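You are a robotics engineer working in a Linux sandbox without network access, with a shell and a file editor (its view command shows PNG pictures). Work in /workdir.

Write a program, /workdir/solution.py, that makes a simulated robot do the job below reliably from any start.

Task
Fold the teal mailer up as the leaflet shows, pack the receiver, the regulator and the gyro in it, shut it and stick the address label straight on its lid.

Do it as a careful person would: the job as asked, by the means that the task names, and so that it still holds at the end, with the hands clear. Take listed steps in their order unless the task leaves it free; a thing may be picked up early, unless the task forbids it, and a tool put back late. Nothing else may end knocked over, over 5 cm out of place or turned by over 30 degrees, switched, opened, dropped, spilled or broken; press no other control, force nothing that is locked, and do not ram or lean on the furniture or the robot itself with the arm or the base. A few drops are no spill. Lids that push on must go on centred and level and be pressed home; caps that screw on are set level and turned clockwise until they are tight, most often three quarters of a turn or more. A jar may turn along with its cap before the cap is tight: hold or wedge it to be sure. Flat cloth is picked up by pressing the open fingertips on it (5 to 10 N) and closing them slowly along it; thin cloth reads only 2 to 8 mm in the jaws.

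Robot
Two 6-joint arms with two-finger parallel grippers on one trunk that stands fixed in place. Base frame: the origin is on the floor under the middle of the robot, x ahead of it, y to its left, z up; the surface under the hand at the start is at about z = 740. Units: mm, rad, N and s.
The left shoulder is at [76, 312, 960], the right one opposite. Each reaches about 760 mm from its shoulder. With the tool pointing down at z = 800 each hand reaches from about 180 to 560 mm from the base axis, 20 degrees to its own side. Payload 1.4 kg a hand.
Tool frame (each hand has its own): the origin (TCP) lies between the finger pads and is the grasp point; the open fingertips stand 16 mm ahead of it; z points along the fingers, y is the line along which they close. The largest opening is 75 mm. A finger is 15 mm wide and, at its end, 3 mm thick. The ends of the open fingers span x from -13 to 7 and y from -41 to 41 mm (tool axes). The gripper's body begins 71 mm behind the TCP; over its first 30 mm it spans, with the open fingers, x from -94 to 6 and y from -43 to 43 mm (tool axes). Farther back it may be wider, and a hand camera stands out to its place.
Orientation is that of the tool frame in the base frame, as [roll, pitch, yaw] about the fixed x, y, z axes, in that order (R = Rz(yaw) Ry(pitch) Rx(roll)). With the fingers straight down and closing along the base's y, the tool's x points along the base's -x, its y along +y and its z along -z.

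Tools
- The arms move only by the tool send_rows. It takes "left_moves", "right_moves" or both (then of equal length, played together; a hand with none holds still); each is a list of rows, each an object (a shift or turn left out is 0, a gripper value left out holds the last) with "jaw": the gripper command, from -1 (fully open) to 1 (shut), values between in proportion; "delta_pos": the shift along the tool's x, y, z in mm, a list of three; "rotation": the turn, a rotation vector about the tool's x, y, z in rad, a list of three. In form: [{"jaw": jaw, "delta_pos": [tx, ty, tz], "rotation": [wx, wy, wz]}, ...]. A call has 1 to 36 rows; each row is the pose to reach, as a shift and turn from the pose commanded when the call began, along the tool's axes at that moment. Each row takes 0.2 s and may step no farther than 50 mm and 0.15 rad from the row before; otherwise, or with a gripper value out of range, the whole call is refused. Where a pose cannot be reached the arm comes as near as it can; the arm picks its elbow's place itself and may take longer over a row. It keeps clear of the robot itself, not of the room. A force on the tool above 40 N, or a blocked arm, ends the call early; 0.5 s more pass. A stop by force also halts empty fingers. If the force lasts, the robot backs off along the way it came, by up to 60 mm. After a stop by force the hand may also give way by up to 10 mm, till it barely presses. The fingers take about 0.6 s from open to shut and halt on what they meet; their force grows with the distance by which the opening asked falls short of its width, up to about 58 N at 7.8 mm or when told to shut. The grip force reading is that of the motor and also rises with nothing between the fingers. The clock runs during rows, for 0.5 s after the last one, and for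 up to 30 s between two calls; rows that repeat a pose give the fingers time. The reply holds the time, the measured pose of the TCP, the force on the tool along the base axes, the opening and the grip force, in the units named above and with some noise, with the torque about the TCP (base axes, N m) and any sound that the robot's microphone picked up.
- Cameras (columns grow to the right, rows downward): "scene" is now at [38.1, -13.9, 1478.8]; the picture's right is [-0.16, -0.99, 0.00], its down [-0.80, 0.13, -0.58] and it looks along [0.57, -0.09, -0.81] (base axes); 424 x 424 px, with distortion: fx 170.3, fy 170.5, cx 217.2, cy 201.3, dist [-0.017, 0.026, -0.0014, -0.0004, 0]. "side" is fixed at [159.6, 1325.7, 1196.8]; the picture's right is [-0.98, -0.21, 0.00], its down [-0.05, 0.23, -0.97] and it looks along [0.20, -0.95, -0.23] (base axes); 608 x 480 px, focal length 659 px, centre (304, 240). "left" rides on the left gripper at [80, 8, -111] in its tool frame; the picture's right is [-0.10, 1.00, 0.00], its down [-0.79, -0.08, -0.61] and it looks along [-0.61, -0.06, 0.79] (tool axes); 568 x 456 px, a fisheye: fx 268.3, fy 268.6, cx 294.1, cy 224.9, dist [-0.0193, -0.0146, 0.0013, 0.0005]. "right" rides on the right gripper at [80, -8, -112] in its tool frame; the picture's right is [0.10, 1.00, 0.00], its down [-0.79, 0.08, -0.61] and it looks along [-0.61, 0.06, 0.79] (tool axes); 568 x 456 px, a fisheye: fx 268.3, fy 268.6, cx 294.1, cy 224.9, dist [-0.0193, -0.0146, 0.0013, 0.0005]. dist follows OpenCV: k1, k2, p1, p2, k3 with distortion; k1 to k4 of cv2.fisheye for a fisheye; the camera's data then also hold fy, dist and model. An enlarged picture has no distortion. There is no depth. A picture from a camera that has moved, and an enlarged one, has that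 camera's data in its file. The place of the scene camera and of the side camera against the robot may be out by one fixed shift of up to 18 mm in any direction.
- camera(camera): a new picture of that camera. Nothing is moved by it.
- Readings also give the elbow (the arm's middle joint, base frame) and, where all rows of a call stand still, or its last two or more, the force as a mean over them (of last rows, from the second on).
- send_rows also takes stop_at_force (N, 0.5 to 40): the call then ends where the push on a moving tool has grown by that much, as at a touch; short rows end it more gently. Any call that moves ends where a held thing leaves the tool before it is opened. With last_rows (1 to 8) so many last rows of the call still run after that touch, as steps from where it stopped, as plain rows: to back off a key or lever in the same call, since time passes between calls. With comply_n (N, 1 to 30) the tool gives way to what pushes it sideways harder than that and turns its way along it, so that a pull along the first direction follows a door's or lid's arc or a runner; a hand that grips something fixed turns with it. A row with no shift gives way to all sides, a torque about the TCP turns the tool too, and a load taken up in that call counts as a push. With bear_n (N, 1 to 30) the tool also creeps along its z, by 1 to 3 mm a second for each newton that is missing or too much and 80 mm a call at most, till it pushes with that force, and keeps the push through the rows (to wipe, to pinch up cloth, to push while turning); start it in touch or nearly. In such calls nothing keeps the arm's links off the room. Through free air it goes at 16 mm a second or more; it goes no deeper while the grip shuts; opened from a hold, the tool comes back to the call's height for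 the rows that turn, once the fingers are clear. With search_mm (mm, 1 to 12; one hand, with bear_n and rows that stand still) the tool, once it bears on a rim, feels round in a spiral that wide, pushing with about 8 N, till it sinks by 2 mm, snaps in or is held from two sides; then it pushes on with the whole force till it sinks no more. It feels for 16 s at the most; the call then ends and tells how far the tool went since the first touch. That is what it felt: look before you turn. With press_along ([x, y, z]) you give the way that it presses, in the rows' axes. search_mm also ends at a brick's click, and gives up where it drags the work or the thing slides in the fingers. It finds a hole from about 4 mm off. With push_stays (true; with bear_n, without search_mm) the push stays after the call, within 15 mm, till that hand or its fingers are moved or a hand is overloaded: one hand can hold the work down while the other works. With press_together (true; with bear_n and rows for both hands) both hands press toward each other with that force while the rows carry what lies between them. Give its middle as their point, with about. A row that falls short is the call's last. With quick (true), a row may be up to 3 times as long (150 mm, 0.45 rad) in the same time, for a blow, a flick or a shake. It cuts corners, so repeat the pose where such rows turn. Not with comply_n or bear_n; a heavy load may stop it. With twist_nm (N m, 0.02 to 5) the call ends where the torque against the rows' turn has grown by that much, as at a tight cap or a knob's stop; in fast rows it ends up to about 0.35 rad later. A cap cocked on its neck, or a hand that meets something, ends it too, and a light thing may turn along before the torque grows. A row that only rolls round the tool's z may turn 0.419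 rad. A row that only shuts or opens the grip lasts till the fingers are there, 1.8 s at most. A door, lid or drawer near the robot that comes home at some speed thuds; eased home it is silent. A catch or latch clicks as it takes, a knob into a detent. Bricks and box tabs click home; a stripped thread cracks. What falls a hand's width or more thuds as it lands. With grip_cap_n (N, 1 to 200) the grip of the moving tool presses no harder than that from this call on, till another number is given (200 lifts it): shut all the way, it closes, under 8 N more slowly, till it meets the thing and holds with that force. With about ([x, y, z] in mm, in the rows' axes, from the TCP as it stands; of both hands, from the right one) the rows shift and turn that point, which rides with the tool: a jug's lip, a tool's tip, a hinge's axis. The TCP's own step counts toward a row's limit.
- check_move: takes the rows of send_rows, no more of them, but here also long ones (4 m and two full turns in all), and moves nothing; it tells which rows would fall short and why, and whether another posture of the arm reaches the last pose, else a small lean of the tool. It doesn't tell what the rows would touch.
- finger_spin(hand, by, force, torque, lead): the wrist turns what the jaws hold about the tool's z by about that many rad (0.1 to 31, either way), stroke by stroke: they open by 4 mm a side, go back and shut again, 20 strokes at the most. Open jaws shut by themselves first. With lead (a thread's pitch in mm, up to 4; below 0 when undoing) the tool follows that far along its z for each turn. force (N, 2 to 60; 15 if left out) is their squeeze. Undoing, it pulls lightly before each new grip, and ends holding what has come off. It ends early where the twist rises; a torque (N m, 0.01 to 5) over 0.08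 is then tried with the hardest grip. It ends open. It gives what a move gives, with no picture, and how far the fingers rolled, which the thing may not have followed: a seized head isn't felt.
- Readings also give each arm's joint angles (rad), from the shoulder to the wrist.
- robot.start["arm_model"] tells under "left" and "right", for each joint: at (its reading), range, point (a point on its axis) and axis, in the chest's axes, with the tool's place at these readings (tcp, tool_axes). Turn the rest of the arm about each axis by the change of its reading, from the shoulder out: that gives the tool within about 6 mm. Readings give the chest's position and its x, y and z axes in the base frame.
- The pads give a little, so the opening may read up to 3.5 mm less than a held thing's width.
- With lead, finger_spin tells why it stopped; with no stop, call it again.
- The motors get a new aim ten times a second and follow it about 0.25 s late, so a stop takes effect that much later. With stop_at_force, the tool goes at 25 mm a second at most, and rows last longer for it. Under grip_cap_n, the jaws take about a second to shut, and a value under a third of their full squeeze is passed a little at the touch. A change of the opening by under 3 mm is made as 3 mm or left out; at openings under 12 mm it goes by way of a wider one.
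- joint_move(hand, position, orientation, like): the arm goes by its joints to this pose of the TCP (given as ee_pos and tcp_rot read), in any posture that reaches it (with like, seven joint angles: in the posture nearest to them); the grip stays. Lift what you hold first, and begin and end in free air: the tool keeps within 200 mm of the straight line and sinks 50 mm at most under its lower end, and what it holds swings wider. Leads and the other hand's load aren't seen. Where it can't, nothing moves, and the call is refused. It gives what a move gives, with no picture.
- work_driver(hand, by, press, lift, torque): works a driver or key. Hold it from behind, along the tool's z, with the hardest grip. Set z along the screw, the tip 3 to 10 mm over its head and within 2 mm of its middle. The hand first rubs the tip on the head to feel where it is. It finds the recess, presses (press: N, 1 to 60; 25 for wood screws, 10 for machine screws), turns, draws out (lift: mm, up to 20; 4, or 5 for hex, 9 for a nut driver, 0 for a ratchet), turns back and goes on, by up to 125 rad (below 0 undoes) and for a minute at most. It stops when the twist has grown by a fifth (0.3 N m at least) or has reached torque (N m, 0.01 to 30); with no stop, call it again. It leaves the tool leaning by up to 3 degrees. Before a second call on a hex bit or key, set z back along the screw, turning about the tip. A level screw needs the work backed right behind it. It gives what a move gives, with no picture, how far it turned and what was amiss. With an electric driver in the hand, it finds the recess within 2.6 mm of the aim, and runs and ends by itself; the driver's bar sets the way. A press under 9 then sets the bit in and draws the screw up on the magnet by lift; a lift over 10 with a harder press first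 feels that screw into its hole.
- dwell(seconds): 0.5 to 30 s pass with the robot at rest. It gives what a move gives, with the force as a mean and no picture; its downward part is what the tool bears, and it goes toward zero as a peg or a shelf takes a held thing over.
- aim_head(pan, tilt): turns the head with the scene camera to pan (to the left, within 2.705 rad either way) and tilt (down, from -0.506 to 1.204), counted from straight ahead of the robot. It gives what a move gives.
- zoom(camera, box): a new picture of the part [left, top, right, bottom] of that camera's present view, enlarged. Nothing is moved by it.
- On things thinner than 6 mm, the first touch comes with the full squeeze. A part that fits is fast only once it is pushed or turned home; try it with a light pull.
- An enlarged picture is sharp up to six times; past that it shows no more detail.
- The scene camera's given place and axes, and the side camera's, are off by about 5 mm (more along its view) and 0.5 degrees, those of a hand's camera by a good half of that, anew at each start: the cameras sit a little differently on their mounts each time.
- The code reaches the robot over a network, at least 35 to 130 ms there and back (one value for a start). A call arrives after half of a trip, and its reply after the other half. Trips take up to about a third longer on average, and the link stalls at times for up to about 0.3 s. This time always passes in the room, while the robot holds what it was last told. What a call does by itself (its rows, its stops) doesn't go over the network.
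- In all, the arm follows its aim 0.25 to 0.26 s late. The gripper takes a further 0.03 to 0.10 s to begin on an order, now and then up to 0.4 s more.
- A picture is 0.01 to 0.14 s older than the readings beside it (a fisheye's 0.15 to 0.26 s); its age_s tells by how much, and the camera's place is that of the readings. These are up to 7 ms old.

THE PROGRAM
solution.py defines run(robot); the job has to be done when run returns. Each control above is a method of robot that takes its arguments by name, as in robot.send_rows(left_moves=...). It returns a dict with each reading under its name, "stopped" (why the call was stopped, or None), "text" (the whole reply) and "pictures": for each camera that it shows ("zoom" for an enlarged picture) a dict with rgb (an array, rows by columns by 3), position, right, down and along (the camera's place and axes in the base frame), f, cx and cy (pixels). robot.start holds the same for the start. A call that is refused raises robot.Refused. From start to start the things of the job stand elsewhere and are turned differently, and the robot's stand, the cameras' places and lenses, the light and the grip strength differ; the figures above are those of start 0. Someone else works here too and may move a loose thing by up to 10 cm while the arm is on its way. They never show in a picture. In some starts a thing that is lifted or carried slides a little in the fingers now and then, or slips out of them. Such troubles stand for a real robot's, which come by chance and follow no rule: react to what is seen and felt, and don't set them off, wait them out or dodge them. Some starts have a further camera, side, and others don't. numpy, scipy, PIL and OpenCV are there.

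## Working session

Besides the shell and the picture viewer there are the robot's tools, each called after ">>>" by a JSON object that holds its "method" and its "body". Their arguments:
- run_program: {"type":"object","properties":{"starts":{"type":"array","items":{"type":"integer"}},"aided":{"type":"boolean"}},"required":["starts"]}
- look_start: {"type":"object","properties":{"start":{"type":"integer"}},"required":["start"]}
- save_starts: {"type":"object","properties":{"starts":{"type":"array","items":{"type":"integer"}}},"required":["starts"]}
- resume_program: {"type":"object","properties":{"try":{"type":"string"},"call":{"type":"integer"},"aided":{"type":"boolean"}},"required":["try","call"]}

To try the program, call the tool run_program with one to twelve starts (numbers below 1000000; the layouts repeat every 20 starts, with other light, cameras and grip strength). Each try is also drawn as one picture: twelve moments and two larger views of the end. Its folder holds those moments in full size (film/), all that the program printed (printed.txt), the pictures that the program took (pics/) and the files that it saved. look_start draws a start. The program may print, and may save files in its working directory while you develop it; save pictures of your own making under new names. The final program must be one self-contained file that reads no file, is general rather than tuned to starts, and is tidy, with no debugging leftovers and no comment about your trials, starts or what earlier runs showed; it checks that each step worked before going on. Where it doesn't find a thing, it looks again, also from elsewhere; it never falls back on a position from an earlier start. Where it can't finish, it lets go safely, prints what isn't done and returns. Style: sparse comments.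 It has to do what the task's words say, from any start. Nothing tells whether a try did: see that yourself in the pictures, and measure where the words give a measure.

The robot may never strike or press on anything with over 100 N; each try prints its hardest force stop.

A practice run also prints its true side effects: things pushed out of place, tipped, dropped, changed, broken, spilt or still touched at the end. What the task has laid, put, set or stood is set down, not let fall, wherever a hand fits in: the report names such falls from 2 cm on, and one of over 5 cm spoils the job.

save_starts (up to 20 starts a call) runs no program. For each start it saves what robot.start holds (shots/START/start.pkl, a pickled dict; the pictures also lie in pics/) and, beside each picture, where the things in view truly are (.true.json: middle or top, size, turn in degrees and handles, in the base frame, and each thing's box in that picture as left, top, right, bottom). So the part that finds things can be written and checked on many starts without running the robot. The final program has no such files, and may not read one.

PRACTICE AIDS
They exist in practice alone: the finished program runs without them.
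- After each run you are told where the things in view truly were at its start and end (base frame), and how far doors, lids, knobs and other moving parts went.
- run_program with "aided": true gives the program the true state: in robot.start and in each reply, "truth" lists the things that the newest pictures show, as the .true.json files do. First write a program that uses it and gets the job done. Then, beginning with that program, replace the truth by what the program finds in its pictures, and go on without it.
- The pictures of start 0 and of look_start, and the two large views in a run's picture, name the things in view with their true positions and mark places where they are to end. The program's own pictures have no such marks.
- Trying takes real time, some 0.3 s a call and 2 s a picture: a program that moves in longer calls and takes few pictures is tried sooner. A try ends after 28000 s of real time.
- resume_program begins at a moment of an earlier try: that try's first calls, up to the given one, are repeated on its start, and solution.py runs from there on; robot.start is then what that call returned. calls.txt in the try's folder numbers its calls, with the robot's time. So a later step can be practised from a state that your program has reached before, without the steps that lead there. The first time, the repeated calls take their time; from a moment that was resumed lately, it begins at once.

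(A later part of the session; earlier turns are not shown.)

>>> {"method": "run_program", "body": {"starts": [0,1,4,7,9,12,14,16], "aided": true}}

```text
start 0: the program ran to its end; ended at 319 s after 141 calls; force stops 0; side effects: ml box front is still touched; picture: runs/082_start0/film.png
truly, at the start (base frame, mm): teal mailer middle [334.0, -87.0, 741.0], turned -80.0 degrees; receiver middle [533.0, 291.0, 752.0], turned 17.0 degrees; teal mailer inside top [338.0, -87.0, 743.0], turned -80.0 degrees; regulator middle [559.0, 221.0, 753.0], turned 24.0 degrees; gyro middle [507.0, 362.0, 752.0], turned 26.0 degrees; address label middle [354.0, -434.0, 815.0], turned -109.0 degrees; sunscreen middle [315.0, 535.0, 781.0], turned -100.0 degrees; stopwatch middle [314.0, 616.0, 748.0], turned -75.0 degrees; teal mailer front wall middle [248.0, -103.0, 741.0], turned to -0.0 degrees (shut 90.0, open 0.0); teal mailer back wall middle [421.0, -72.0, 741.0], turned to -0.0 degrees (shut 90.0, open 0.0); teal mailer right outer wall middle [357.0, -210.0, 741.0], turned to -0.0 degrees (shut 90.0, open 0.0); teal mailer right front ear middle [270.0, -216.0, 741.0], turned to -0.0 degrees (shut 90.0, open 0.0); field tray middle [445.0, 580.0, 755.0], turned 0.0 degrees; teal mailer left outer wall middle [312.0, 36.0, 741.0], turned to -0.0 degrees (shut 90.0, open 0.0); teal mailer left front ear middle [228.0, 10.0, 741.0], turned to -0.0 degrees (shut 90.0, open 0.0); teal mailer right back ear middle [440.0, -185.0, 741.0], turned to 0.0 degrees (shut 90.0, open 0.0)
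truly, at the end (base frame, mm): teal mailer middle [384.0, -15.0, 741.0], turned -89.0 degrees; receiver middle [533.0, 291.0, 752.0], turned 17.0 degrees; teal mailer inside top [388.0, -14.0, 743.0], turned -89.0 degrees; regulator middle [559.0, 221.0, 753.0], turned 24.0 degrees; gyro middle [507.0, 362.0, 752.0], turned 26.0 degrees; address label middle [354.0, -434.0, 815.0], turned -109.0 degrees; teal mailer right front ear middle [328.0, -131.0, 772.0], turned to -1.0 degrees (shut 90.0, open 0.0); teal mailer front wall middle [326.0, -16.0, 773.0], turned to 87.2 degrees (shut 90.0, open 0.0); teal mailer left front ear middle [322.0, 99.0, 772.0], turned to -5.1 degrees (shut 90.0, open 0.0); teal mailer right outer wall middle [387.0, -140.0, 742.0], turned to 0.5 degrees (shut 90.0, open 0.0); teal mailer left outer wall middle [382.0, 110.0, 742.0], turned to 0.0 degrees (shut 90.0, open 0.0); teal mailer right wall top middle [387.0, -174.0, 742.0], turned to 0.3 degrees (shut 90.0, open 0.0); teal mailer left wall top middle [381.0, 145.0, 742.0], turned to 6.4 degrees (shut 90.0, open 0.0); teal mailer left inner wall middle [381.0, 179.0, 745.0], turned to -0.5 degrees (shut 90.0, open 0.0); teal mailer right inner wall middle [388.0, -209.0, 743.0], turned to -0.0 degrees (shut 90.0, open 0.0); teal mailer left back ear middle [466.0, 102.0, 755.0], turned to -0.9 degrees (shut 90.0, open 0.0)
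truly, parts that move: teal mailer front wall turns from 90 (shut) to 0 (open) degrees: -0 at the start, -0 to 136.9 on the way, 87.2 at the end; teal mailer back wall turns from 90 (shut) to 0 (open) degrees: -0 at the start, -0.1 to 95.2 on the way, 26.5 at the end; teal mailer right outer wall turns from 90 (shut) to 0 (open) degrees: -0 at the start, -0 to 2.3 on the way, 0.5 at the end; teal mailer right front ear turns from 90 (shut) to 0 (open) degrees: -0 at the start, -4.3 to 2.1 on the way, -1 at the end; teal mailer left outer wall turns from 90 (shut) to 0 (open) degrees: -0 at the start, -0 to 3.1 on the way, 0 at the end; teal mailer left front ear turns from 90 (shut) to 0 (open) degrees: -0 at the start, -22.7 to 84.7 on the way, -5.1 at the end; teal mailer right back ear turns from 90 (shut) to 0 (open) degrees: 0 at the start, -1.1 to 0.1 on the way, 0 at the end; teal mailer right inner wall turns from 90 (shut) to 0 (open) degrees: 0 at the start, 0 to 0 on the way, -0 at the end
3 Stuck('not seated')

start 1: the program ran to its end; ended at 270 s after 118 calls; force stops 0; side effects: ml box front is still touched; ml box left inner is still touched; picture: runs/082_start1/film.png
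truly, at the start (base frame, mm): teal mailer middle [237.0, 4.0, 741.0], turned -77.0 degrees; receiver middle [443.0, 393.0, 752.0], turned 61.0 degrees; teal mailer inside top [241.0, 5.0, 743.0], turned -77.0 degrees; regulator middle [510.0, 360.0, 753.0], turned 68.0 degrees; gyro middle [376.0, 426.0, 752.0], turned 70.0 degrees; address label middle [278.0, -338.0, 815.0], turned -98.0 degrees; teal mailer back wall middle [323.0, 23.0, 741.0], turned to -0.0 degrees (shut 90.0, open 0.0); teal mailer right outer wall middle [264.0, -118.0, 741.0], turned to -0.0 degrees (shut 90.0, open 0.0); teal mailer right back ear middle [346.0, -89.0, 741.0], turned to 0.0 degrees (shut 90.0, open 0.0); teal mailer right wall top middle [271.0, -152.0, 741.0], turned to 0.0 degrees (shut 90.0, open 0.0); teal mailer front wall middle [151.0, -15.0, 741.0], turned to -0.0 degrees (shut 90.0, open 0.0); teal mailer right front ear middle [177.0, -127.0, 741.0], turned to -0.0 degrees (shut 90.0, open 0.0); spares tray middle [443.0, 393.0, 746.0], turned 64.0 degrees; teal mailer lid middle [407.0, 42.0, 741.0], turned to -0.0 degrees (shut 90.0, open 0.0); teal mailer right inner wall middle [279.0, -185.0, 741.0], turned to 0.0 degrees (shut 90.0, open 0.0); teal mailer right lid wing middle [430.0, -60.0, 741.0], turned to 0.0 degrees (shut 90.0, open 0.0)
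truly, at the end (base frame, mm): teal mailer middle [387.0, -1.0, 741.0], turned -91.0 degrees; receiver middle [443.0, 393.0, 752.0], turned 61.0 degrees; teal mailer inside top [391.0, -1.0, 743.0], turned -91.0 degrees; regulator middle [510.0, 360.0, 753.0], turned 68.0 degrees; gyro middle [376.0, 426.0, 752.0], turned 70.0 degrees; address label middle [278.0, -338.0, 815.0], turned -98.0 degrees; teal mailer left inner wall middle [388.0, 58.0, 801.0], turned to 92.3 degrees (shut 90.0, open 0.0); teal mailer left wall top middle [388.0, 88.0, 808.0], turned to 14.2 degrees (shut 90.0, open 0.0); teal mailer left outer wall middle [388.0, 91.0, 773.0], turned to 92.9 degrees (shut 90.0, open 0.0); teal mailer left front ear middle [343.0, 68.0, 772.0], turned to 147.7 degrees (shut 90.0, open 0.0); teal mailer right front ear middle [327.0, -115.0, 772.0], turned to -1.0 degrees (shut 90.0, open 0.0); teal mailer front wall middle [329.0, -1.0, 773.0], turned to 86.0 degrees (shut 90.0, open 0.0); teal mailer left back ear middle [439.0, 68.0, 775.0], turned to 142.5 degrees (shut 90.0, open 0.0); teal mailer right outer wall middle [386.0, -126.0, 742.0], turned to 0.2 degrees (shut 90.0, open 0.0); teal mailer back wall middle [453.0, -2.0, 772.0], turned to 73.5 degrees (shut 90.0, open 0.0); teal mailer left lid wing middle [470.0, 101.0, 858.0], turned to 24.1 degrees (shut 90.0, open 0.0)
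truly, parts that move: teal mailer back wall turns from 90 (shut) to 0 (open) degrees: -0 at the start, -0 to 147.2 on the way, 73.5 at the end; teal mailer right outer wall turns from 90 (shut) to 0 (open) degrees: -0 at the start, -0 to 2.3 on the way, 0.2 at the end; teal mailer right back ear turns from 90 (shut) to 0 (open) degrees: 0 at the start, -25.4 to 0.1 on the way, -9.2 at the end; teal mailer right wall top turns from 90 (shut) to 0 (open) degrees: 0 at the start, 0 to 0.6 on the way, 0.4 at the end; teal mailer front wall turns from 90 (shut) to 0 (open) degrees: -0 at the start, -0 to 136.8 on the way, 86 at the end; teal mailer right front ear turns from 90 (shut) to 0 (open) degrees: -0 at the start, -4.1 to 2.1 on the way, -1 at the end; teal mailer lid turns from 90 (shut) to 0 (open) degrees: -0 at the start, -0.4 to 11.5 on the way, -0.1 at the end; teal mailer right inner wall turns from 90 (shut) to 0 (open) degrees: 0 at the start, -0.1 to 0 on the way, -0.1 at the end
3 Stuck('not rolled')

start 4: the program ran to its end; ended at 494 s after 238 calls; force stops 0; side effects: none; picture: runs/082_start4/film.png
truly, at the start (base frame, mm): teal mailer middle [258.0, -112.0, 741.0], turned -104.0 degrees; receiver middle [343.0, 270.0, 752.0], turned -10.0 degrees; teal mailer inside top [262.0, -113.0, 743.0], turned -104.0 degrees; regulator middle [335.0, 195.0, 753.0], turned -3.0 degrees; gyro middle [351.0, 345.0, 752.0], turned -1.0 degrees; address label middle [328.0, -466.0, 815.0], turned -94.0 degrees; teal mailer back wall middle [343.0, -134.0, 741.0], turned to -0.0 degrees (shut 90.0, open 0.0); teal mailer left inner wall middle [306.0, 76.0, 741.0], turned to 0.0 degrees (shut 90.0, open 0.0); teal mailer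 left wall top middle [297.0, 43.0, 741.0], turned to 0.0 degrees (shut 90.0, open 0.0); teal mailer left back ear middle [370.0, -22.0, 741.0], turned to 0.0 degrees (shut 90.0, open 0.0); teal mailer left outer wall middle [289.0, 9.0, 741.0], turned to -0.0 degrees (shut 90.0, open 0.0); teal mailer lid middle [427.0, -155.0, 741.0], turned to -0.0 degrees (shut 90.0, open 0.0); teal mailer right back ear middle [314.0, -245.0, 741.0], turned to 0.0 degrees (shut 90.0, open 0.0); spares tray middle [343.0, 270.0, 746.0], turned -7.0 degrees; teal mailer front wall middle [173.0, -91.0, 741.0], turned to 0.0 degrees (shut 90.0, open 0.0); teal mailer right outer wall middle [227.0, -234.0, 741.0], turned to -0.0 degrees (shut 90.0, open 0.0)
truly, at the end (base frame, mm): teal mailer middle [381.0, -113.0, 741.0], turned -90.0 degrees; receiver middle [392.0, -113.0, 751.0], turned 0.0 degrees; teal mailer inside top [385.0, -113.0, 743.0], turned -90.0 degrees; regulator middle [335.0, 195.0, 753.0], turned -2.0 degrees; gyro middle [351.0, 345.0, 752.0], turned 0.0 degrees; address label middle [328.0, -466.0, 815.0], turned -94.0 degrees; teal mailer left lid wing middle [439.0, -8.0, 860.0], turned to 0.0 degrees (shut 90.0, open 0.0); teal mailer right lid wing middle [441.0, -218.0, 860.0], turned to -3.4 degrees (shut 90.0, open 0.0); teal mailer left wall top middle [381.0, -23.0, 804.0], turned to 92.1 degrees (shut 90.0, open 0.0); teal mailer right wall top middle [382.0, -204.0, 804.0], turned to 93.3 degrees (shut 90.0, open 0.0); label feeder middle [375.0, -470.0, 777.0], turned -94.0 degrees; teal mailer left front ear middle [349.0, -23.0, 772.0], turned to 89.5 degrees (shut 90.0, open 0.0); teal mailer left outer wall middle [381.0, -20.0, 773.0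], turned to 89.6 degrees (shut 90.0, open 0.0); teal mailer right front ear middle [350.0, -204.0, 772.0], turned to 89.5 degrees (shut 90.0, open 0.0); teal mailer right outer wall middle [382.0, -207.0, 773.0], turned to 89.6 degrees (shut 90.0, open 0.0); teal mailer left inner wall middle [381.0, -27.0, 773.0], turned to 87.2 degrees (shut 90.0, open 0.0)
truly, parts that move: teal mailer back wall turns from 90 (shut) to 0 (open) degrees: -0 at the start, -0 to 146.4 on the way, 89.4 at the end; teal mailer left inner wall turns from 90 (shut) to 0 (open) degrees: 0 at the start, 0 to 110.8 on the way, 87.2 at the end; teal mailer left wall top turns from 90 (shut) to 0 (open) degrees: 0 at the start, -0.3 to 93.6 on the way, 92.1 at the end; teal mailer left back ear turns from 90 (shut) to 0 (open) degrees: 0 at the start, -8.5 to 143 on the way, 89.5 at the end; teal mailer left outer wall turns from 90 (shut) to 0 (open) degrees: -0 at the start, -0.1 to 90.4 on the way, 89.6 at the end; teal mailer lid turns from 90 (shut) to 0 (open) degrees: -0 at the start, -8.5 to 11.2 on the way, -0.6 at the end; teal mailer right back ear turns from 90 (shut) to 0 (open) degrees: 0 at the start, -23.3 to 170.5 on the way, 89.6 at the end; teal mailer front wall turns from 90 (shut) to 0 (open) degrees: 0 at the start, 0 to 136 on the way, 89.2 at the end
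5 Stuck('the gyro is not in the mailer')

start 7: the program ran to its end; ended at 265 s after 119 calls; force stops 0; side effects: ml box front is still touched; ml box left inner is still touched; picture: runs/082_start7/film.png
truly, at the start (base frame, mm): teal mailer middle [263.0, -44.0, 741.0], turned -102.0 degrees; receiver middle [308.0, 342.0, 752.0], turned -145.0 degrees; teal mailer inside top [267.0, -45.0, 743.0], turned -102.0 degrees; regulator middle [262.0, 402.0, 753.0], turned -138.0 degrees; gyro middle [353.0, 283.0, 752.0], turned -136.0 degrees; address label middle [251.0, -363.0, 815.0], turned -91.0 degrees; label feeder middle [299.0, -363.0, 777.0], turned -91.0 degrees; spares tray middle [308.0, 342.0, 746.0], turned -142.0 degrees; teal mailer left inner wall middle [305.0, 146.0, 741.0], turned to 0.0 degrees (shut 90.0, open 0.0); teal mailer left wall top middle [298.0, 112.0, 741.0], turned to 0.0 degrees (shut 90.0, open 0.0); teal mailer right inner wall middle [221.0, -233.0, 741.0], turned to 0.0 degrees (shut 90.0, open 0.0); teal mailer left outer wall middle [290.0, 78.0, 741.0], turned to -0.0 degrees (shut 90.0, open 0.0); teal mailer right wall top middle [229.0, -200.0, 741.0], turned to 0.0 degrees (shut 90.0, open 0.0); teal mailer left front ear middle [203.0, 87.0, 741.0], turned to -0.0 degrees (shut 90.0, open 0.0); teal mailer right back ear middle [323.0, -175.0, 741.0], turned to 0.0 degrees (shut 90.0, open 0.0); teal mailer left back ear middle [373.0, 50.0, 741.0], turned to 0.0 degrees (shut 90.0, open 0.0)
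truly, at the end (base frame, mm): teal mailer middle [385.0, -61.0, 741.0], turned -92.0 degrees; receiver middle [308.0, 342.0, 752.0], turned -145.0 degrees; teal mailer inside top [389.0, -61.0, 743.0], turned -92.0 degrees; regulator middle [262.0, 402.0, 753.0], turned -138.0 degrees; gyro middle [353.0, 283.0, 752.0], turned -136.0 degrees; address label middle [251.0, -363.0, 815.0], turned -91.0 degrees; teal mailer left wall top middle [389.0, 29.0, 808.0], turned to 13.2 degrees (shut 90.0, open 0.0); teal mailer left inner wall middle [388.0, -1.0, 801.0], turned to 94.3 degrees (shut 90.0, open 0.0); teal mailer left front ear middle [350.0, 15.0, 773.0], turned to 127.1 degrees (shut 90.0, open 0.0); teal mailer left outer wall middle [389.0, 31.0, 773.0], turned to 91.7 degrees (shut 90.0, open 0.0); teal mailer right front ear middle [322.0, -174.0, 772.0], turned to -0.9 degrees (shut 90.0, open 0.0); teal mailer front wall middle [327.0, -59.0, 773.0], turned to 86.5 degrees (shut 90.0, open 0.0); teal mailer left back ear middle [440.0, 4.0, 773.0], turned to 155.2 degrees (shut 90.0, open 0.0); teal mailer right outer wall middle [380.0, -186.0, 742.0], turned to 0.2 degrees (shut 90.0, open 0.0); teal mailer left lid wing middle [459.0, 39.0, 860.0], turned to 23.9 degrees (shut 90.0, open 0.0); teal mailer back wall middle [448.0, -64.0, 773.0], turned to 79.7 degrees (shut 90.0, open 0.0)
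truly, parts that move: teal mailer left inner wall turns from 90 (shut) to 0 (open) degrees: 0 at the start, 0 to 94.3 on the way, 94.3 at the end; teal mailer left wall top turns from 90 (shut) to 0 (open) degrees: 0 at the start, -0.3 to 13.2 on the way, 13.2 at the end; teal mailer right inner wall turns from 90 (shut) to 0 (open) degrees: 0 at the start, -0.8 to 0 on the way, -0.1 at the end; teal mailer left outer wall turns from 90 (shut) to 0 (open) degrees: -0 at the start, -0.6 to 91.7 on the way, 91.7 at the end; teal mailer right wall top turns from 90 (shut) to 0 (open) degrees: 0 at the start, -0.7 to 0.1 on the way, 0 at the end; teal mailer left front ear turns from 90 (shut) to 0 (open) degrees: -0 at the start, -4.2 to 167.3 on the way, 127.1 at the end; teal mailer right back ear turns from 90 (shut) to 0 (open) degrees: 0 at the start, -29.2 to 0.1 on the way, -11.6 at the end; teal mailer left back ear turns from 90 (shut) to 0 (open) degrees: 0 at the start, -12.2 to 155.2 on the way, 155.2 at the end
3 Stuck('not rolled')

start 9: the program ran to its end; ended at 336 s after 150 calls; force stops 0; side effects: ml box front is still touched; picture: runs/082_start9/film.png
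truly, at the start (base frame, mm): teal mailer middle [394.0, 142.0, 741.0], turned -101.0 degrees; receiver middle [649.0, 411.0, 752.0], turned -37.0 degrees; teal mailer inside top [398.0, 141.0, 743.0], turned -101.0 degrees; regulator middle [607.0, 350.0, 753.0], turned -30.0 degrees; gyro middle [691.0, 473.0, 752.0], turned -28.0 degrees; address label middle [433.0, -299.0, 815.0], turned -89.0 degrees; teal mailer right front ear middle [286.0, 46.0, 741.0], turned to -0.0 degrees (shut 90.0, open 0.0); teal mailer left inner wall middle [433.0, 332.0, 741.0], turned to 0.0 degrees (shut 90.0, open 0.0); teal mailer right wall top middle [362.0, -15.0, 741.0], turned to 0.0 degrees (shut 90.0, open 0.0); teal mailer left front ear middle [332.0, 272.0, 741.0], turned to -0.0 degrees (shut 90.0, open 0.0); teal mailer right inner wall middle [355.0, -49.0, 741.0], turned to 0.0 degrees (shut 90.0, open 0.0); teal mailer left wall top middle [426.0, 298.0, 741.0], turned to 0.0 degrees (shut 90.0, open 0.0); teal mailer right outer wall middle [369.0, 19.0, 741.0], turned to -0.0 degrees (shut 90.0, open 0.0); teal mailer left outer wall middle [419.0, 264.0, 741.0], turned to -0.0 degrees (shut 90.0, open 0.0); teal mailer front wall middle [308.0, 159.0, 741.0], turned to 0.0 degrees (shut 90.0, open 0.0); teal mailer right back ear middle [456.0, 12.0, 741.0], turned to 0.0 degrees (shut 90.0, open 0.0)
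truly, at the end (base frame, mm): teal mailer middle [395.0, 6.0, 742.0], turned -88.0 degrees; receiver middle [649.0, 411.0, 752.0], turned -37.0 degrees; teal mailer inside top [399.0, 6.0, 743.0], turned -88.0 degrees; regulator middle [607.0, 350.0, 753.0], turned -30.0 degrees; gyro middle [691.0, 473.0, 752.0], turned -28.0 degrees; address label middle [433.0, -299.0, 815.0], turned -89.0 degrees; teal mailer right front ear middle [340.0, -110.0, 772.0], turned to -1.0 degrees (shut 90.0, open 0.0); teal mailer front wall middle [337.0, 4.0, 773.0], turned to 87.0 degrees (shut 90.0, open 0.0); teal mailer left front ear middle [360.0, 91.0, 773.0], turned to 98.4 degrees (shut 90.0, open 0.0); teal mailer left inner wall middle [392.0, 152.0, 792.0], turned to 74.0 degrees (shut 90.0, open 0.0); teal mailer right outer wall middle [399.0, -119.0, 742.0], turned to 0.8 degrees (shut 90.0, open 0.0); teal mailer left back ear middle [428.0, 98.0, 774.0], turned to 87.2 degrees (shut 90.0, open 0.0); teal mailer left lid wing middle [454.0, 111.0, 860.0], turned to 23.6 degrees (shut 90.0, open 0.0); teal mailer left outer wall middle [392.0, 130.0, 750.0], turned to 16.0 degrees (shut 90.0, open 0.0); teal mailer left wall top middle [391.0, 163.0, 761.0], turned to 23.9 degrees (shut 90.0, open 0.0); teal mailer right wall top middle [400.0, -154.0, 742.0], turned to 0.4 degrees (shut 90.0, open 0.0)
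truly, parts that move: teal mailer right front ear turns from 90 (shut) to 0 (open) degrees: -0 at the start, -4.3 to -0 on the way, -1 at the end; teal mailer left inner wall turns from 90 (shut) to 0 (open) degrees: 0 at the start, 0 to 129.9 on the way, 74 at the end; teal mailer right wall top turns from 90 (shut) to 0 (open) degrees: 0 at the start, 0 to 0.6 on the way, 0.4 at the end; teal mailer left front ear turns from 90 (shut) to 0 (open) degrees: -0 at the start, -4.3 to 169.4 on the way, 98.4 at the end; teal mailer right inner wall turns from 90 (shut) to 0 (open) degrees: 0 at the start, 0 to 0 on the way, -0 at the end; teal mailer left wall top turns from 90 (shut) to 0 (open) degrees: 0 at the start, -0.3 to 43.1 on the way, 23.9 at the end; teal mailer right outer wall turns from 90 (shut) to 0 (open) degrees: -0 at the start, -0 to 2.3 on the way, 0.8 at the end; teal mailer left outer wall turns from 90 (shut) to 0 (open) degrees: -0 at the start, -0.2 to 90.3 on the way, 16 at the end
3 Stuck('not seated')

start 12: the program ran to its end; ended at 278 s after 124 calls; force stops 0; side effects: ml box front is still touched; ml box left inner is still touched; picture: runs/082_start12/film.png
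truly, at the start (base frame, mm): teal mailer middle [411.0, -11.0, 741.0], turned -71.0 degrees; receiver middle [618.0, 360.0, 752.0], turned -156.0 degrees; teal mailer inside top [415.0, -10.0, 743.0], turned -71.0 degrees; regulator middle [584.0, 427.0, 753.0], turned -149.0 degrees; gyro middle [652.0, 294.0, 752.0], turned -147.0 degrees; address label middle [442.0, -373.0, 815.0], turned -59.0 degrees; sunscreen middle [365.0, 585.0, 781.0], turned -100.0 degrees; stopwatch middle [364.0, 666.0, 748.0], turned -75.0 degrees; label feeder middle [483.0, -348.0, 777.0], turned -59.0 degrees; field tray middle [495.0, 630.0, 755.0], turned 0.0 degrees; teal mailer right front ear middle [365.0, -147.0, 741.0], turned to -0.0 degrees (shut 90.0, open 0.0); teal mailer right inner wall middle [473.0, -195.0, 741.0], turned to 0.0 degrees (shut 90.0, open 0.0); teal mailer right wall top middle [462.0, -163.0, 741.0], turned to 0.0 degrees (shut 90.0, open 0.0); teal mailer right outer wall middle [451.0, -129.0, 741.0], turned to -0.0 degrees (shut 90.0, open 0.0); teal mailer front wall middle [328.0, -39.0, 741.0], turned to 0.0 degrees (shut 90.0, open 0.0)
truly, at the end (base frame, mm): teal mailer middle [391.0, -1.0, 741.0], turned -90.0 degrees; receiver middle [618.0, 360.0, 752.0], turned -156.0 degrees; teal mailer inside top [395.0, -1.0, 743.0], turned -90.0 degrees; regulator middle [584.0, 427.0, 753.0], turned -149.0 degrees; gyro middle [652.0, 294.0, 752.0], turned -147.0 degrees; address label middle [442.0, -373.0, 815.0], turned -59.0 degrees; teal mailer left inner wall middle [391.0, 91.0, 804.0], turned to 108.5 degrees (shut 90.0, open 0.0); teal mailer left wall top middle [391.0, 121.0, 802.0], turned to 9.3 degrees (shut 90.0, open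 0.0); teal mailer right front ear middle [333.0, -116.0, 772.0], turned to -1.1 degrees (shut 90.0, open 0.0); teal mailer left outer wall middle [391.0, 106.0, 770.0], turned to 64.2 degrees (shut 90.0, open 0.0); teal mailer left front ear middle [348.0, 68.0, 772.0], turned to 146.1 degrees (shut 90.0, open 0.0); teal mailer front wall middle [334.0, -1.0, 773.0], turned to 88.4 degrees (shut 90.0, open 0.0); teal mailer right outer wall middle [391.0, -126.0, 742.0], turned to 0.2 degrees (shut 90.0, open 0.0); teal mailer right wall top middle [391.0, -161.0, 742.0], turned to 0.5 degrees (shut 90.0, open 0.0); teal mailer left back ear middle [475.0, 114.0, 755.0], turned to -1.4 degrees (shut 90.0, open 0.0); teal mailer right inner wall middle [391.0, -195.0, 742.0], turned to -0.0 degrees (shut 90.0, open 0.0)
truly, parts that move: teal mailer right front ear turns from 90 (shut) to 0 (open) degrees: -0 at the start, -4.2 to 2.3 on the way, -1.1 at the end; teal mailer right inner wall turns from 90 (shut) to 0 (open) degrees: 0 at the start, 0 to 0 on the way, -0 at the end; teal mailer right wall top turns from 90 (shut) to 0 (open) degrees: 0 at the start, 0 to 0.6 on the way, 0.5 at the end; teal mailer right outer wall turns from 90 (shut) to 0 (open) degrees: -0 at the start, -0 to 2.4 on the way, 0.2 at the end; teal mailer front wall turns from 90 (shut) to 0 (open) degrees: 0 at the start, 0 to 136.8 on the way, 88.4 at the end; teal mailer left inner wall turns from 90 (shut) to 0 (open) degrees: 0 at the start, 0 to 108.5 on the way, 108.5 at the end; teal mailer left wall top turns from 90 (shut) to 0 (open) degrees: 0 at the start, -0.3 to 12.7 on the way, 9.3 at the end; teal mailer left outer wall turns from 90 (shut) to 0 (open) degrees: -0 at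 the start, -0.1 to 64.2 on the way, 64.2 at the end
3 Stuck('not rolled')

start 14: the program ran to its end; ended at 183 s after 92 calls; force stops 0; side effects: ml box left inner is still touched; picture: runs/082_start14/film.png
truly, at the start (base frame, mm): teal mailer middle [374.0, -110.0, 741.0], turned -62.0 degrees; receiver middle [519.0, 252.0, 752.0], turned -121.0 degrees; teal mailer inside top [377.0, -108.0, 743.0], turned -62.0 degrees; regulator middle [453.0, 287.0, 753.0], turned -114.0 degrees; gyro middle [586.0, 217.0, 752.0], turned -112.0 degrees; address label middle [410.0, -433.0, 815.0], turned -81.0 degrees; sunscreen middle [315.0, 535.0, 781.0], turned -100.0 degrees; teal mailer front wall middle [296.0, -152.0, 741.0], turned to 0.0 degrees (shut 90.0, open 0.0); teal mailer right front ear middle [352.0, -252.0, 741.0], turned to -0.0 degrees (shut 90.0, open 0.0); teal mailer right outer wall middle [433.0, -220.0, 741.0], turned to -0.0 degrees (shut 90.0, open 0.0); teal mailer right wall top middle [449.0, -251.0, 741.0], turned to 0.0 degrees (shut 90.0, open 0.0); stopwatch middle [314.0, 616.0, 748.0], turned -75.0 degrees; teal mailer right inner wall middle [466.0, -281.0, 741.0], turned to 0.0 degrees (shut 90.0, open 0.0); teal mailer back wall middle [451.0, -68.0, 741.0], turned to -0.0 degrees (shut 90.0, open 0.0); teal mailer right back ear middle [504.0, -170.0, 741.0], turned to 0.0 degrees (shut 90.0, open 0.0); teal mailer left front ear middle [243.0, -50.0, 741.0], turned to -0.0 degrees (shut 90.0, open 0.0)
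truly, at the end (base frame, mm): teal mailer middle [422.0, -92.0, 741.0], turned -84.0 degrees; receiver middle [519.0, 252.0, 752.0], turned -121.0 degrees; teal mailer inside top [426.0, -92.0, 743.0], turned -84.0 degrees; regulator middle [453.0, 287.0, 753.0], turned -114.0 degrees; gyro middle [586.0, 217.0, 752.0], turned -112.0 degrees; address label middle [410.0, -433.0, 815.0], turned -81.0 degrees; teal mailer left inner wall middle [400.0, 101.0, 741.0], turned to 0.2 degrees (shut 90.0, open 0.0); teal mailer left wall top middle [404.0, 67.0, 742.0], turned to -0.2 degrees (shut 90.0, open 0.0); teal mailer lid middle [581.0, -75.0, 798.0], turned to -2.1 degrees (shut 90.0, open 0.0); teal mailer left outer wall middle [408.0, 32.0, 742.0], turned to 0.0 degrees (shut 90.0, open 0.0); teal mailer back wall middle [505.0, -83.0, 757.0], turned to 29.6 degrees (shut 90.0, open 0.0); teal mailer left front ear middle [346.0, 15.0, 771.0], turned to -1.1 degrees (shut 90.0, open 0.0); teal mailer left lid wing middle [563.0, 22.0, 813.0], turned to 46.5 degrees (shut 90.0, open 0.0); teal mailer left back ear middle [491.0, 31.0, 756.0], turned to 0.1 degrees (shut 90.0, open 0.0); teal mailer right lid wing middle [593.0, -179.0, 798.0], turned to -1.4 degrees (shut 90.0, open 0.0); teal mailer tuck flap middle [654.0, -67.0, 836.0], turned to 0.1 degrees (shut 90.0, open 0.0)
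truly, parts that move: teal mailer front wall turns from 90 (shut) to 0 (open) degrees: 0 at the start, 0 to 136.8 on the way, 78 at the end; teal mailer right front ear turns from 90 (shut) to 0 (open) degrees: -0 at the start, -4.1 to 2 on the way, -1.2 at the end; teal mailer right outer wall turns from 90 (shut) to 0 (open) degrees: -0 at the start, -0 to 2.3 on the way, 0 at the end; teal mailer right wall top turns from 90 (shut) to 0 (open) degrees: 0 at the start, 0 to 0.1 on the way, 0.1 at the end; teal mailer right inner wall turns from 90 (shut) to 0 (open) degrees: 0 at the start, 0 to 0 on the way, -0 at the end; teal mailer back wall turns from 90 (shut) to 0 (open) degrees: -0 at the start, -0 to 91.5 on the way, 29.6 at the end; teal mailer right back ear turns from 90 (shut) to 0 (open) degrees: 0 at the start, -1.1 to 0.1 on the way, -1 at the end; teal mailer left front ear turns from 90 (shut) to 0 (open) degrees: -0 at the start, -4.1 to 0.1 on the way, -1.1 at the end
3 Stuck('front wall missed')

start 16: the program ran to its end; ended at 261 s after 116 calls; force stops 0; side effects: ml box front is still touched; ml box left inner is still touched; picture: runs/082_start16/film.png
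truly, at the start (base frame, mm): teal mailer middle [277.0, -100.0, 741.0], turned -113.0 degrees; receiver middle [254.0, 297.0, 752.0], turned 0.0 degrees; teal mailer inside top [280.0, -101.0, 743.0], turned -113.0 degrees; regulator middle [258.0, 222.0, 753.0], turned 7.0 degrees; gyro middle [250.0, 372.0, 752.0], turned 9.0 degrees; address label middle [306.0, -448.0, 815.0], turned -115.0 degrees; teal mailer left inner wall middle [354.0, 78.0, 741.0], turned to 0.0 degrees (shut 90.0, open 0.0); teal mailer left wall top middle [340.0, 47.0, 741.0], turned to 0.0 degrees (shut 90.0, open 0.0); teal mailer back wall middle [358.0, -135.0, 741.0], turned to -0.0 degrees (shut 90.0, open 0.0); spares tray middle [254.0, 297.0, 746.0], turned 3.0 degrees; teal mailer left outer wall middle [326.0, 15.0, 741.0], turned to -0.0 degrees (shut 90.0, open 0.0); teal mailer right back ear middle [311.0, -240.0, 741.0], turned to 0.0 degrees (shut 90.0, open 0.0); teal mailer right outer wall middle [227.0, -215.0, 741.0], turned to -0.0 degrees (shut 90.0, open 0.0); teal mailer left front ear middle [243.0, 40.0, 741.0], turned to -0.0 degrees (shut 90.0, open 0.0); teal mailer front wall middle [196.0, -65.0, 741.0], turned to 0.0 degrees (shut 90.0, open 0.0); teal mailer lid middle [437.0, -169.0, 741.0], turned to -0.0 degrees (shut 90.0, open 0.0)
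truly, at the end (base frame, mm): teal mailer middle [389.0, -91.0, 741.0], turned -92.0 degrees; receiver middle [254.0, 297.0, 752.0], turned 0.0 degrees; teal mailer inside top [393.0, -91.0, 743.0], turned -92.0 degrees; regulator middle [258.0, 222.0, 753.0], turned 7.0 degrees; gyro middle [250.0, 372.0, 752.0], turned 9.0 degrees; address label middle [306.0, -448.0, 815.0], turned -115.0 degrees; teal mailer left inner wall middle [392.0, -14.0, 803.0], turned to 101.2 degrees (shut 90.0, open 0.0); teal mailer left wall top middle [394.0, 16.0, 806.0], turned to 13.9 degrees (shut 90.0, open 0.0); teal mailer left front ear middle [359.0, -4.0, 773.0], turned to 99.3 degrees (shut 90.0, open 0.0); teal mailer left outer wall middle [393.0, 9.0, 772.0], turned to 77.1 degrees (shut 90.0, open 0.0); teal mailer right front ear middle [326.0, -204.0, 772.0], turned to -1.2 degrees (shut 90.0, open 0.0); teal mailer front wall middle [331.0, -89.0, 773.0], turned to 86.8 degrees (shut 90.0, open 0.0); teal mailer left back ear middle [431.0, -22.0, 771.0], turned to 138.8 degrees (shut 90.0, open 0.0); teal mailer left lid wing middle [445.0, 12.0, 860.0], turned to -0.2 degrees (shut 90.0, open 0.0); teal mailer right outer wall middle [384.0, -216.0, 742.0], turned to 0.1 degrees (shut 90.0, open 0.0); teal mailer right wall top middle [383.0, -251.0, 742.0], turned to 0.1 degrees (shut 90.0, open 0.0)
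truly, parts that move: teal mailer left inner wall turns from 90 (shut) to 0 (open) degrees: 0 at the start, 0 to 101.2 on the way, 101.2 at the end; teal mailer left wall top turns from 90 (shut) to 0 (open) degrees: 0 at the start, -0.4 to 17 on the way, 13.9 at the end; teal mailer back wall turns from 90 (shut) to 0 (open) degrees: -0 at the start, -0 to 147.6 on the way, 84.2 at the end; teal mailer left outer wall turns from 90 (shut) to 0 (open) degrees: -0 at the start, -0.1 to 77.1 on the way, 77.1 at the end; teal mailer right back ear turns from 90 (shut) to 0 (open) degrees: 0 at the start, -26.7 to 0.1 on the way, -10.3 at the end; teal mailer right outer wall turns from 90 (shut) to 0 (open) degrees: -0 at the start, -0 to 2.6 on the way, 0.1 at the end; teal mailer left front ear turns from 90 (shut) to 0 (open) degrees: -0 at the start, -2.7 to 171 on the way, 99.3 at the end; teal mailer front wall turns from 90 (shut) to 0 (open) degrees: 0 at the start, 0 to 135.9 on the way, 86.8 at the end
3 Stuck('not rolled')
```

```bash
cd /workdir; cat > sh <<'E'
#!/bin/bash
# sh run start from-stage to-stage
sed -n "/^STAGE $3/,/^STAGE $((${4:-$3}+1))/p" /workdir/runs/$(printf %03d $1)_start$2/out.txt | grep -v '^MARK\|^STAGE\|^  File\|^    \|^Traceback' | sed 's/np.float64//g' | cut -c1-${W:-170}
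E
chmod +x sh; for s in 0 14; do echo == $s; ./sh 82 $s 1 2; done
```

```text
== 0
start ((0.0), -1, [342.1480819088288, -89.12726807910752, 740.0], 0)
[45] pried  l 90,177,33 d -3,6,12 F 10,-1,5 w61 box -4,-8,2 0 Lw=35
[46] free  l 112,181,49 d -1,2,3 F -4,3,0 w60 box -4,-8,2 0 Lw=14
[48] pinch  l 98,186,26 d 1,0,-1 F 2,-1,2 w2 box -4,-8,2 0 Lw=55
[52] top  l 99,79,128 d 2,-4,-4 F 0,4,0 w2 box -3,-8,5 1 t2 Lw=55 Ro=2 Rfe=2 B=61 L=5
[54] rest  l 98,137,100 d 1,1,0 F 0,0,1 w2 box 7,1,2 3 Lw=53 B=36 L=6
[55] carried  l 96,137,100 d 3,1,-1 F -1,-1,1 w2 box 16,1,3 4 t1 Lw=51 L=5
  locate False [  9.8 -18.1] 3.9 {'back': 39} 293 0.95
[56] located  l 105,134,100 d 3,1,-1 F -1,-1,1 w2 box -3,-9,3 0 t1 Lw=51 L=5
[60] upright  l 106,19,112 d 1,0,4 F -2,3,2 w2 box 7,2,1 4 Lw=37 L=3 B=95
[62] top  l 107,-66,202 d 4,2,-1 F -1,3,-1 w2 box 10,-30,52 4 t63 Lw=26 F=63 B=51
[66] free  l 171,-37,148 d -1,-3,2 F 0,0,1 box 6,5,1 3 
  locate False [13.1 -8.8] 2.8 {'front': 28, 'back': 43} 303 0.98
[67] located  r 158,-59,150 d 0,-1,0 F 0,-1,-1 box -4,-8,1 0 
clock 128.2
[72] over  r 34,17,37 d 0,-2,2 F -1,-5,5 w75 box -4,-8,1 0 F=137 B=45 Lfe=-4 Rfe=-4
[73] free  r 64,-44,103 d 0,0,0 F -1,0,-1 w75 box -4,-8,1 0 B=45 F=78 Lw=30
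  locate False [0.7 0.2] 0.2 {'front': 66, 'back': 44} 252 0.98
[74] located  r 64,-45,103 d 0,0,0 F -1,0,-1 w75 box -4,-8,1 -0 B=45 F=78 Lw=30
[78]  ! stopped in row 20 (right hand): the arm was blocked; the commanded pose is now the measured one
[78] tuck  r -11,56,87 d 0,0,0 F -1,4,1 box -3,-7,2 -0 B=23 L=-2 F=78 Lw=30
[79]  ! right hand out of reach, approached as far as the arm can: row 1 (row 1: joint 4 at its end (1 is at the shoulder); short by 14.0 mm and 0.017 rad)
[79] wall  r -9,52,76 d 0,0,0 F 0,5,1 box -3,-7,2 -0 B=23 L=-2 F=78 Lw=30
[80]  ! right hand out of reach, approached as far as the arm can: row 1 (row 1: joint 4 at its end (1 is at the shoulder); short by 5.0 mm and 0.017 rad)
[80] (7, 93)  r -9,52,76 d 0,0,0 F 0,3,0 box -3,-7,2 -0 B=23 L=-2 F=78 Lw=30
[81] (9.5, 167)  r 60,-14,17 d -19,4,34 F -1,2,-1 box -3,-7,2 -0 F=78 B=23
[82] over  r 60,-14,18 d -19,4,34 F -1,2,-2 box -3,-7,2 -0 F=78 B=23
[83] free  r 160,117,176 d -4,-10,0 F 0,-1,1 box -3,-7,2 -0 Lw=30 F=78
  locate False [20.9  5.5] -0.0 {'front': 79, 'back': 90} 184 0.58
  locate True [0.9 1.7] -0.0 {'front': 77, 'back': 90} 185 0.57
[87] located  r 193,-29,147 d -3,-11,3 F 0,1,0 box -2,-4,18 -0 t16 F=78
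clock 183.0
== 14
start ((0.21657433340149634), -1, [371.8515547676658, -107.69534646965428, 740.0], 0)
[45] pried  l 39,179,60 d 47,4,-14 F 5,-2,3 w60 box 3,1,2 -1 Lw=104
[46] free  l 113,182,50 d -2,1,2 F 2,-1,0 w60 box 3,1,2 -1 Lw=50
[48] pinch  l 98,189,25 d 1,-2,0 F 0,0,1 w2 box 3,1,2 -1 Lw=56
[52] top  l 96,84,130 d 4,-9,-6 F 1,3,-2 w2 box 3,0,5 -1 t2 Lw=56 Ro=2 Rfe=2 B=60 L=5
[54] rest  l 101,134,100 d -2,3,0 F 1,1,2 w2 box 7,2,1 1 Lw=54 B=36 L=7
[55] carried  l 98,137,101 d 1,0,-1 F 1,-3,1 w2 box 17,10,2 4 Lw=52 L=5
  locate False [  8.5 -15.3] 3.9 {'back': 40} 299 0.92
[56] located  l 104,136,101 d 1,0,-1 F 1,-3,1 w2 box 2,1,2 0 Lw=52 L=5
[60] upright  l 108,20,117 d 0,0,0 F 0,1,5 w2 box 8,9,1 2 Lw=38 L=7 B=92
[62] top  l 110,-65,204 d 1,0,-3 F -1,1,-2 w2 box 9,-20,51 2 t60 Lw=27 F=60 B=53
[66] free  l 169,-40,152 d 1,0,-2 F 0,-1,1 box 6,11,1 2 
  locate False [ 9.8 -3.6] 2.3 {'front': 27, 'back': 42} 279 0.84
[67] located  r 165,-56,150 d -1,0,0 F 0,-1,-2 box 2,2,1 -0 
clock 130.7
[72] over  r 34,16,36 d 0,-1,2 F -1,-6,5 w75 box 2,2,1 -0 F=137 B=43 Lfe=-4 Rfe=-4
[73] free  r 63,-46,103 d 1,2,0 F -1,-1,-1 w75 box 2,2,1 -0 B=43 F=78 Lw=46
  locate False [ 0.  -0.2] 0.2 {'front': 71, 'back': 42} 264 0.88
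[74] located  r 63,-46,103 d 1,2,0 F -1,-1,-1 w75 box 2,1,1 -0 B=43 F=78 Lw=46
[78]  ! stopped in row 21 (right hand): the arm was blocked; the commanded pose is now the measured one
[78] tuck  r -6,97,90 d 0,0,0 F 0,0,0 box 3,3,2 -0 L=-2 B=30 Lw=46
[79]  ! right hand out of reach, approached as far as the arm can: row 1 (row 1: joint 3, 4 at its end (1 is at the shoulder); short by 13.0 mm and 0.017 rad)
[79] wall  r -6,97,90 d 0,0,0 F 0,0,1 box 3,3,2 -0 L=-2 B=30 Lw=46
[80]  ! right hand out of reach, approached as far as the arm can: row 1 (row 1: joint 3, 4 at its end (1 is at the shoulder); short by 5.0 mm and 0.017 rad)
[80] (7, 65)  r -6,97,90 d 0,0,0 F 0,1,0 box 3,3,1 -0 L=-2 B=30 Lw=46
[81]  ! right hand out of reach, approached as far as the arm can: row 1 (row 1: joint 3, 4 at its end (1 is at the shoulder); short by 6.0 mm and 0.017 rad)
[81] (9.5, 65)  r -6,97,90 d 0,0,0 F 0,1,-1 box 3,3,1 -0 L=-2 B=30 Lw=46
[82]  ! right hand out of reach, approached as far as the arm can: row 1 (row 1: joint 3, 4 at its end (1 is at the shoulder); short by 7.0 mm and 0.017 rad)
[82] (11.5, 65)  r -6,97,90 d 0,0,0 F -1,1,0 box 3,3,1 -0 L=-2 B=30 Lw=46
[83]  ! right hand out of reach, approached as far as the arm can: row 1 (row 1: joint 3, 4 at its end (1 is at the shoulder); short by 7.0 mm and 0.017 rad)
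[83] (13.5, 65)  r -6,97,90 d 0,0,0 F 0,1,0 box 3,3,1 -0 L=-2 B=30 Lw=46
[84] over  r -6,97,90 d 0,0,0 F 0,0,-1 box 3,3,1 -0 L=-2 B=30 Lw=46
[85]  ! right hand out of reach, approached as far as the arm can: row 1 (row 1: joint 3, 4 at its end (1 is at the shoulder); short by 22.0 mm and 0.035 rad)
[85] free  r -6,97,90 d 0,0,0 F 0,0,0 box 3,3,1 -0 L=-2 B=30 Lw=46
[86]  ! right hand out of reach, approached as far as the arm can: row 1 (row 1: joint 3, 4 at its end (1 is at the shoulder); short by 39.0 mm and 0.017 rad)
  locate False [ 1.6 -0.4] 0.2 {'front': 66, 'back': 91} 235 0.67
  locate True [-2.4 -0.8] 0.2 {'front': 66, 'back': 91} 237 0.67
[89] located  r -6,97,90 d 0,0,0 F 0,1,0 box 3,3,1 -0 L=-2 B=30 Lw=46
clock 179.7
```

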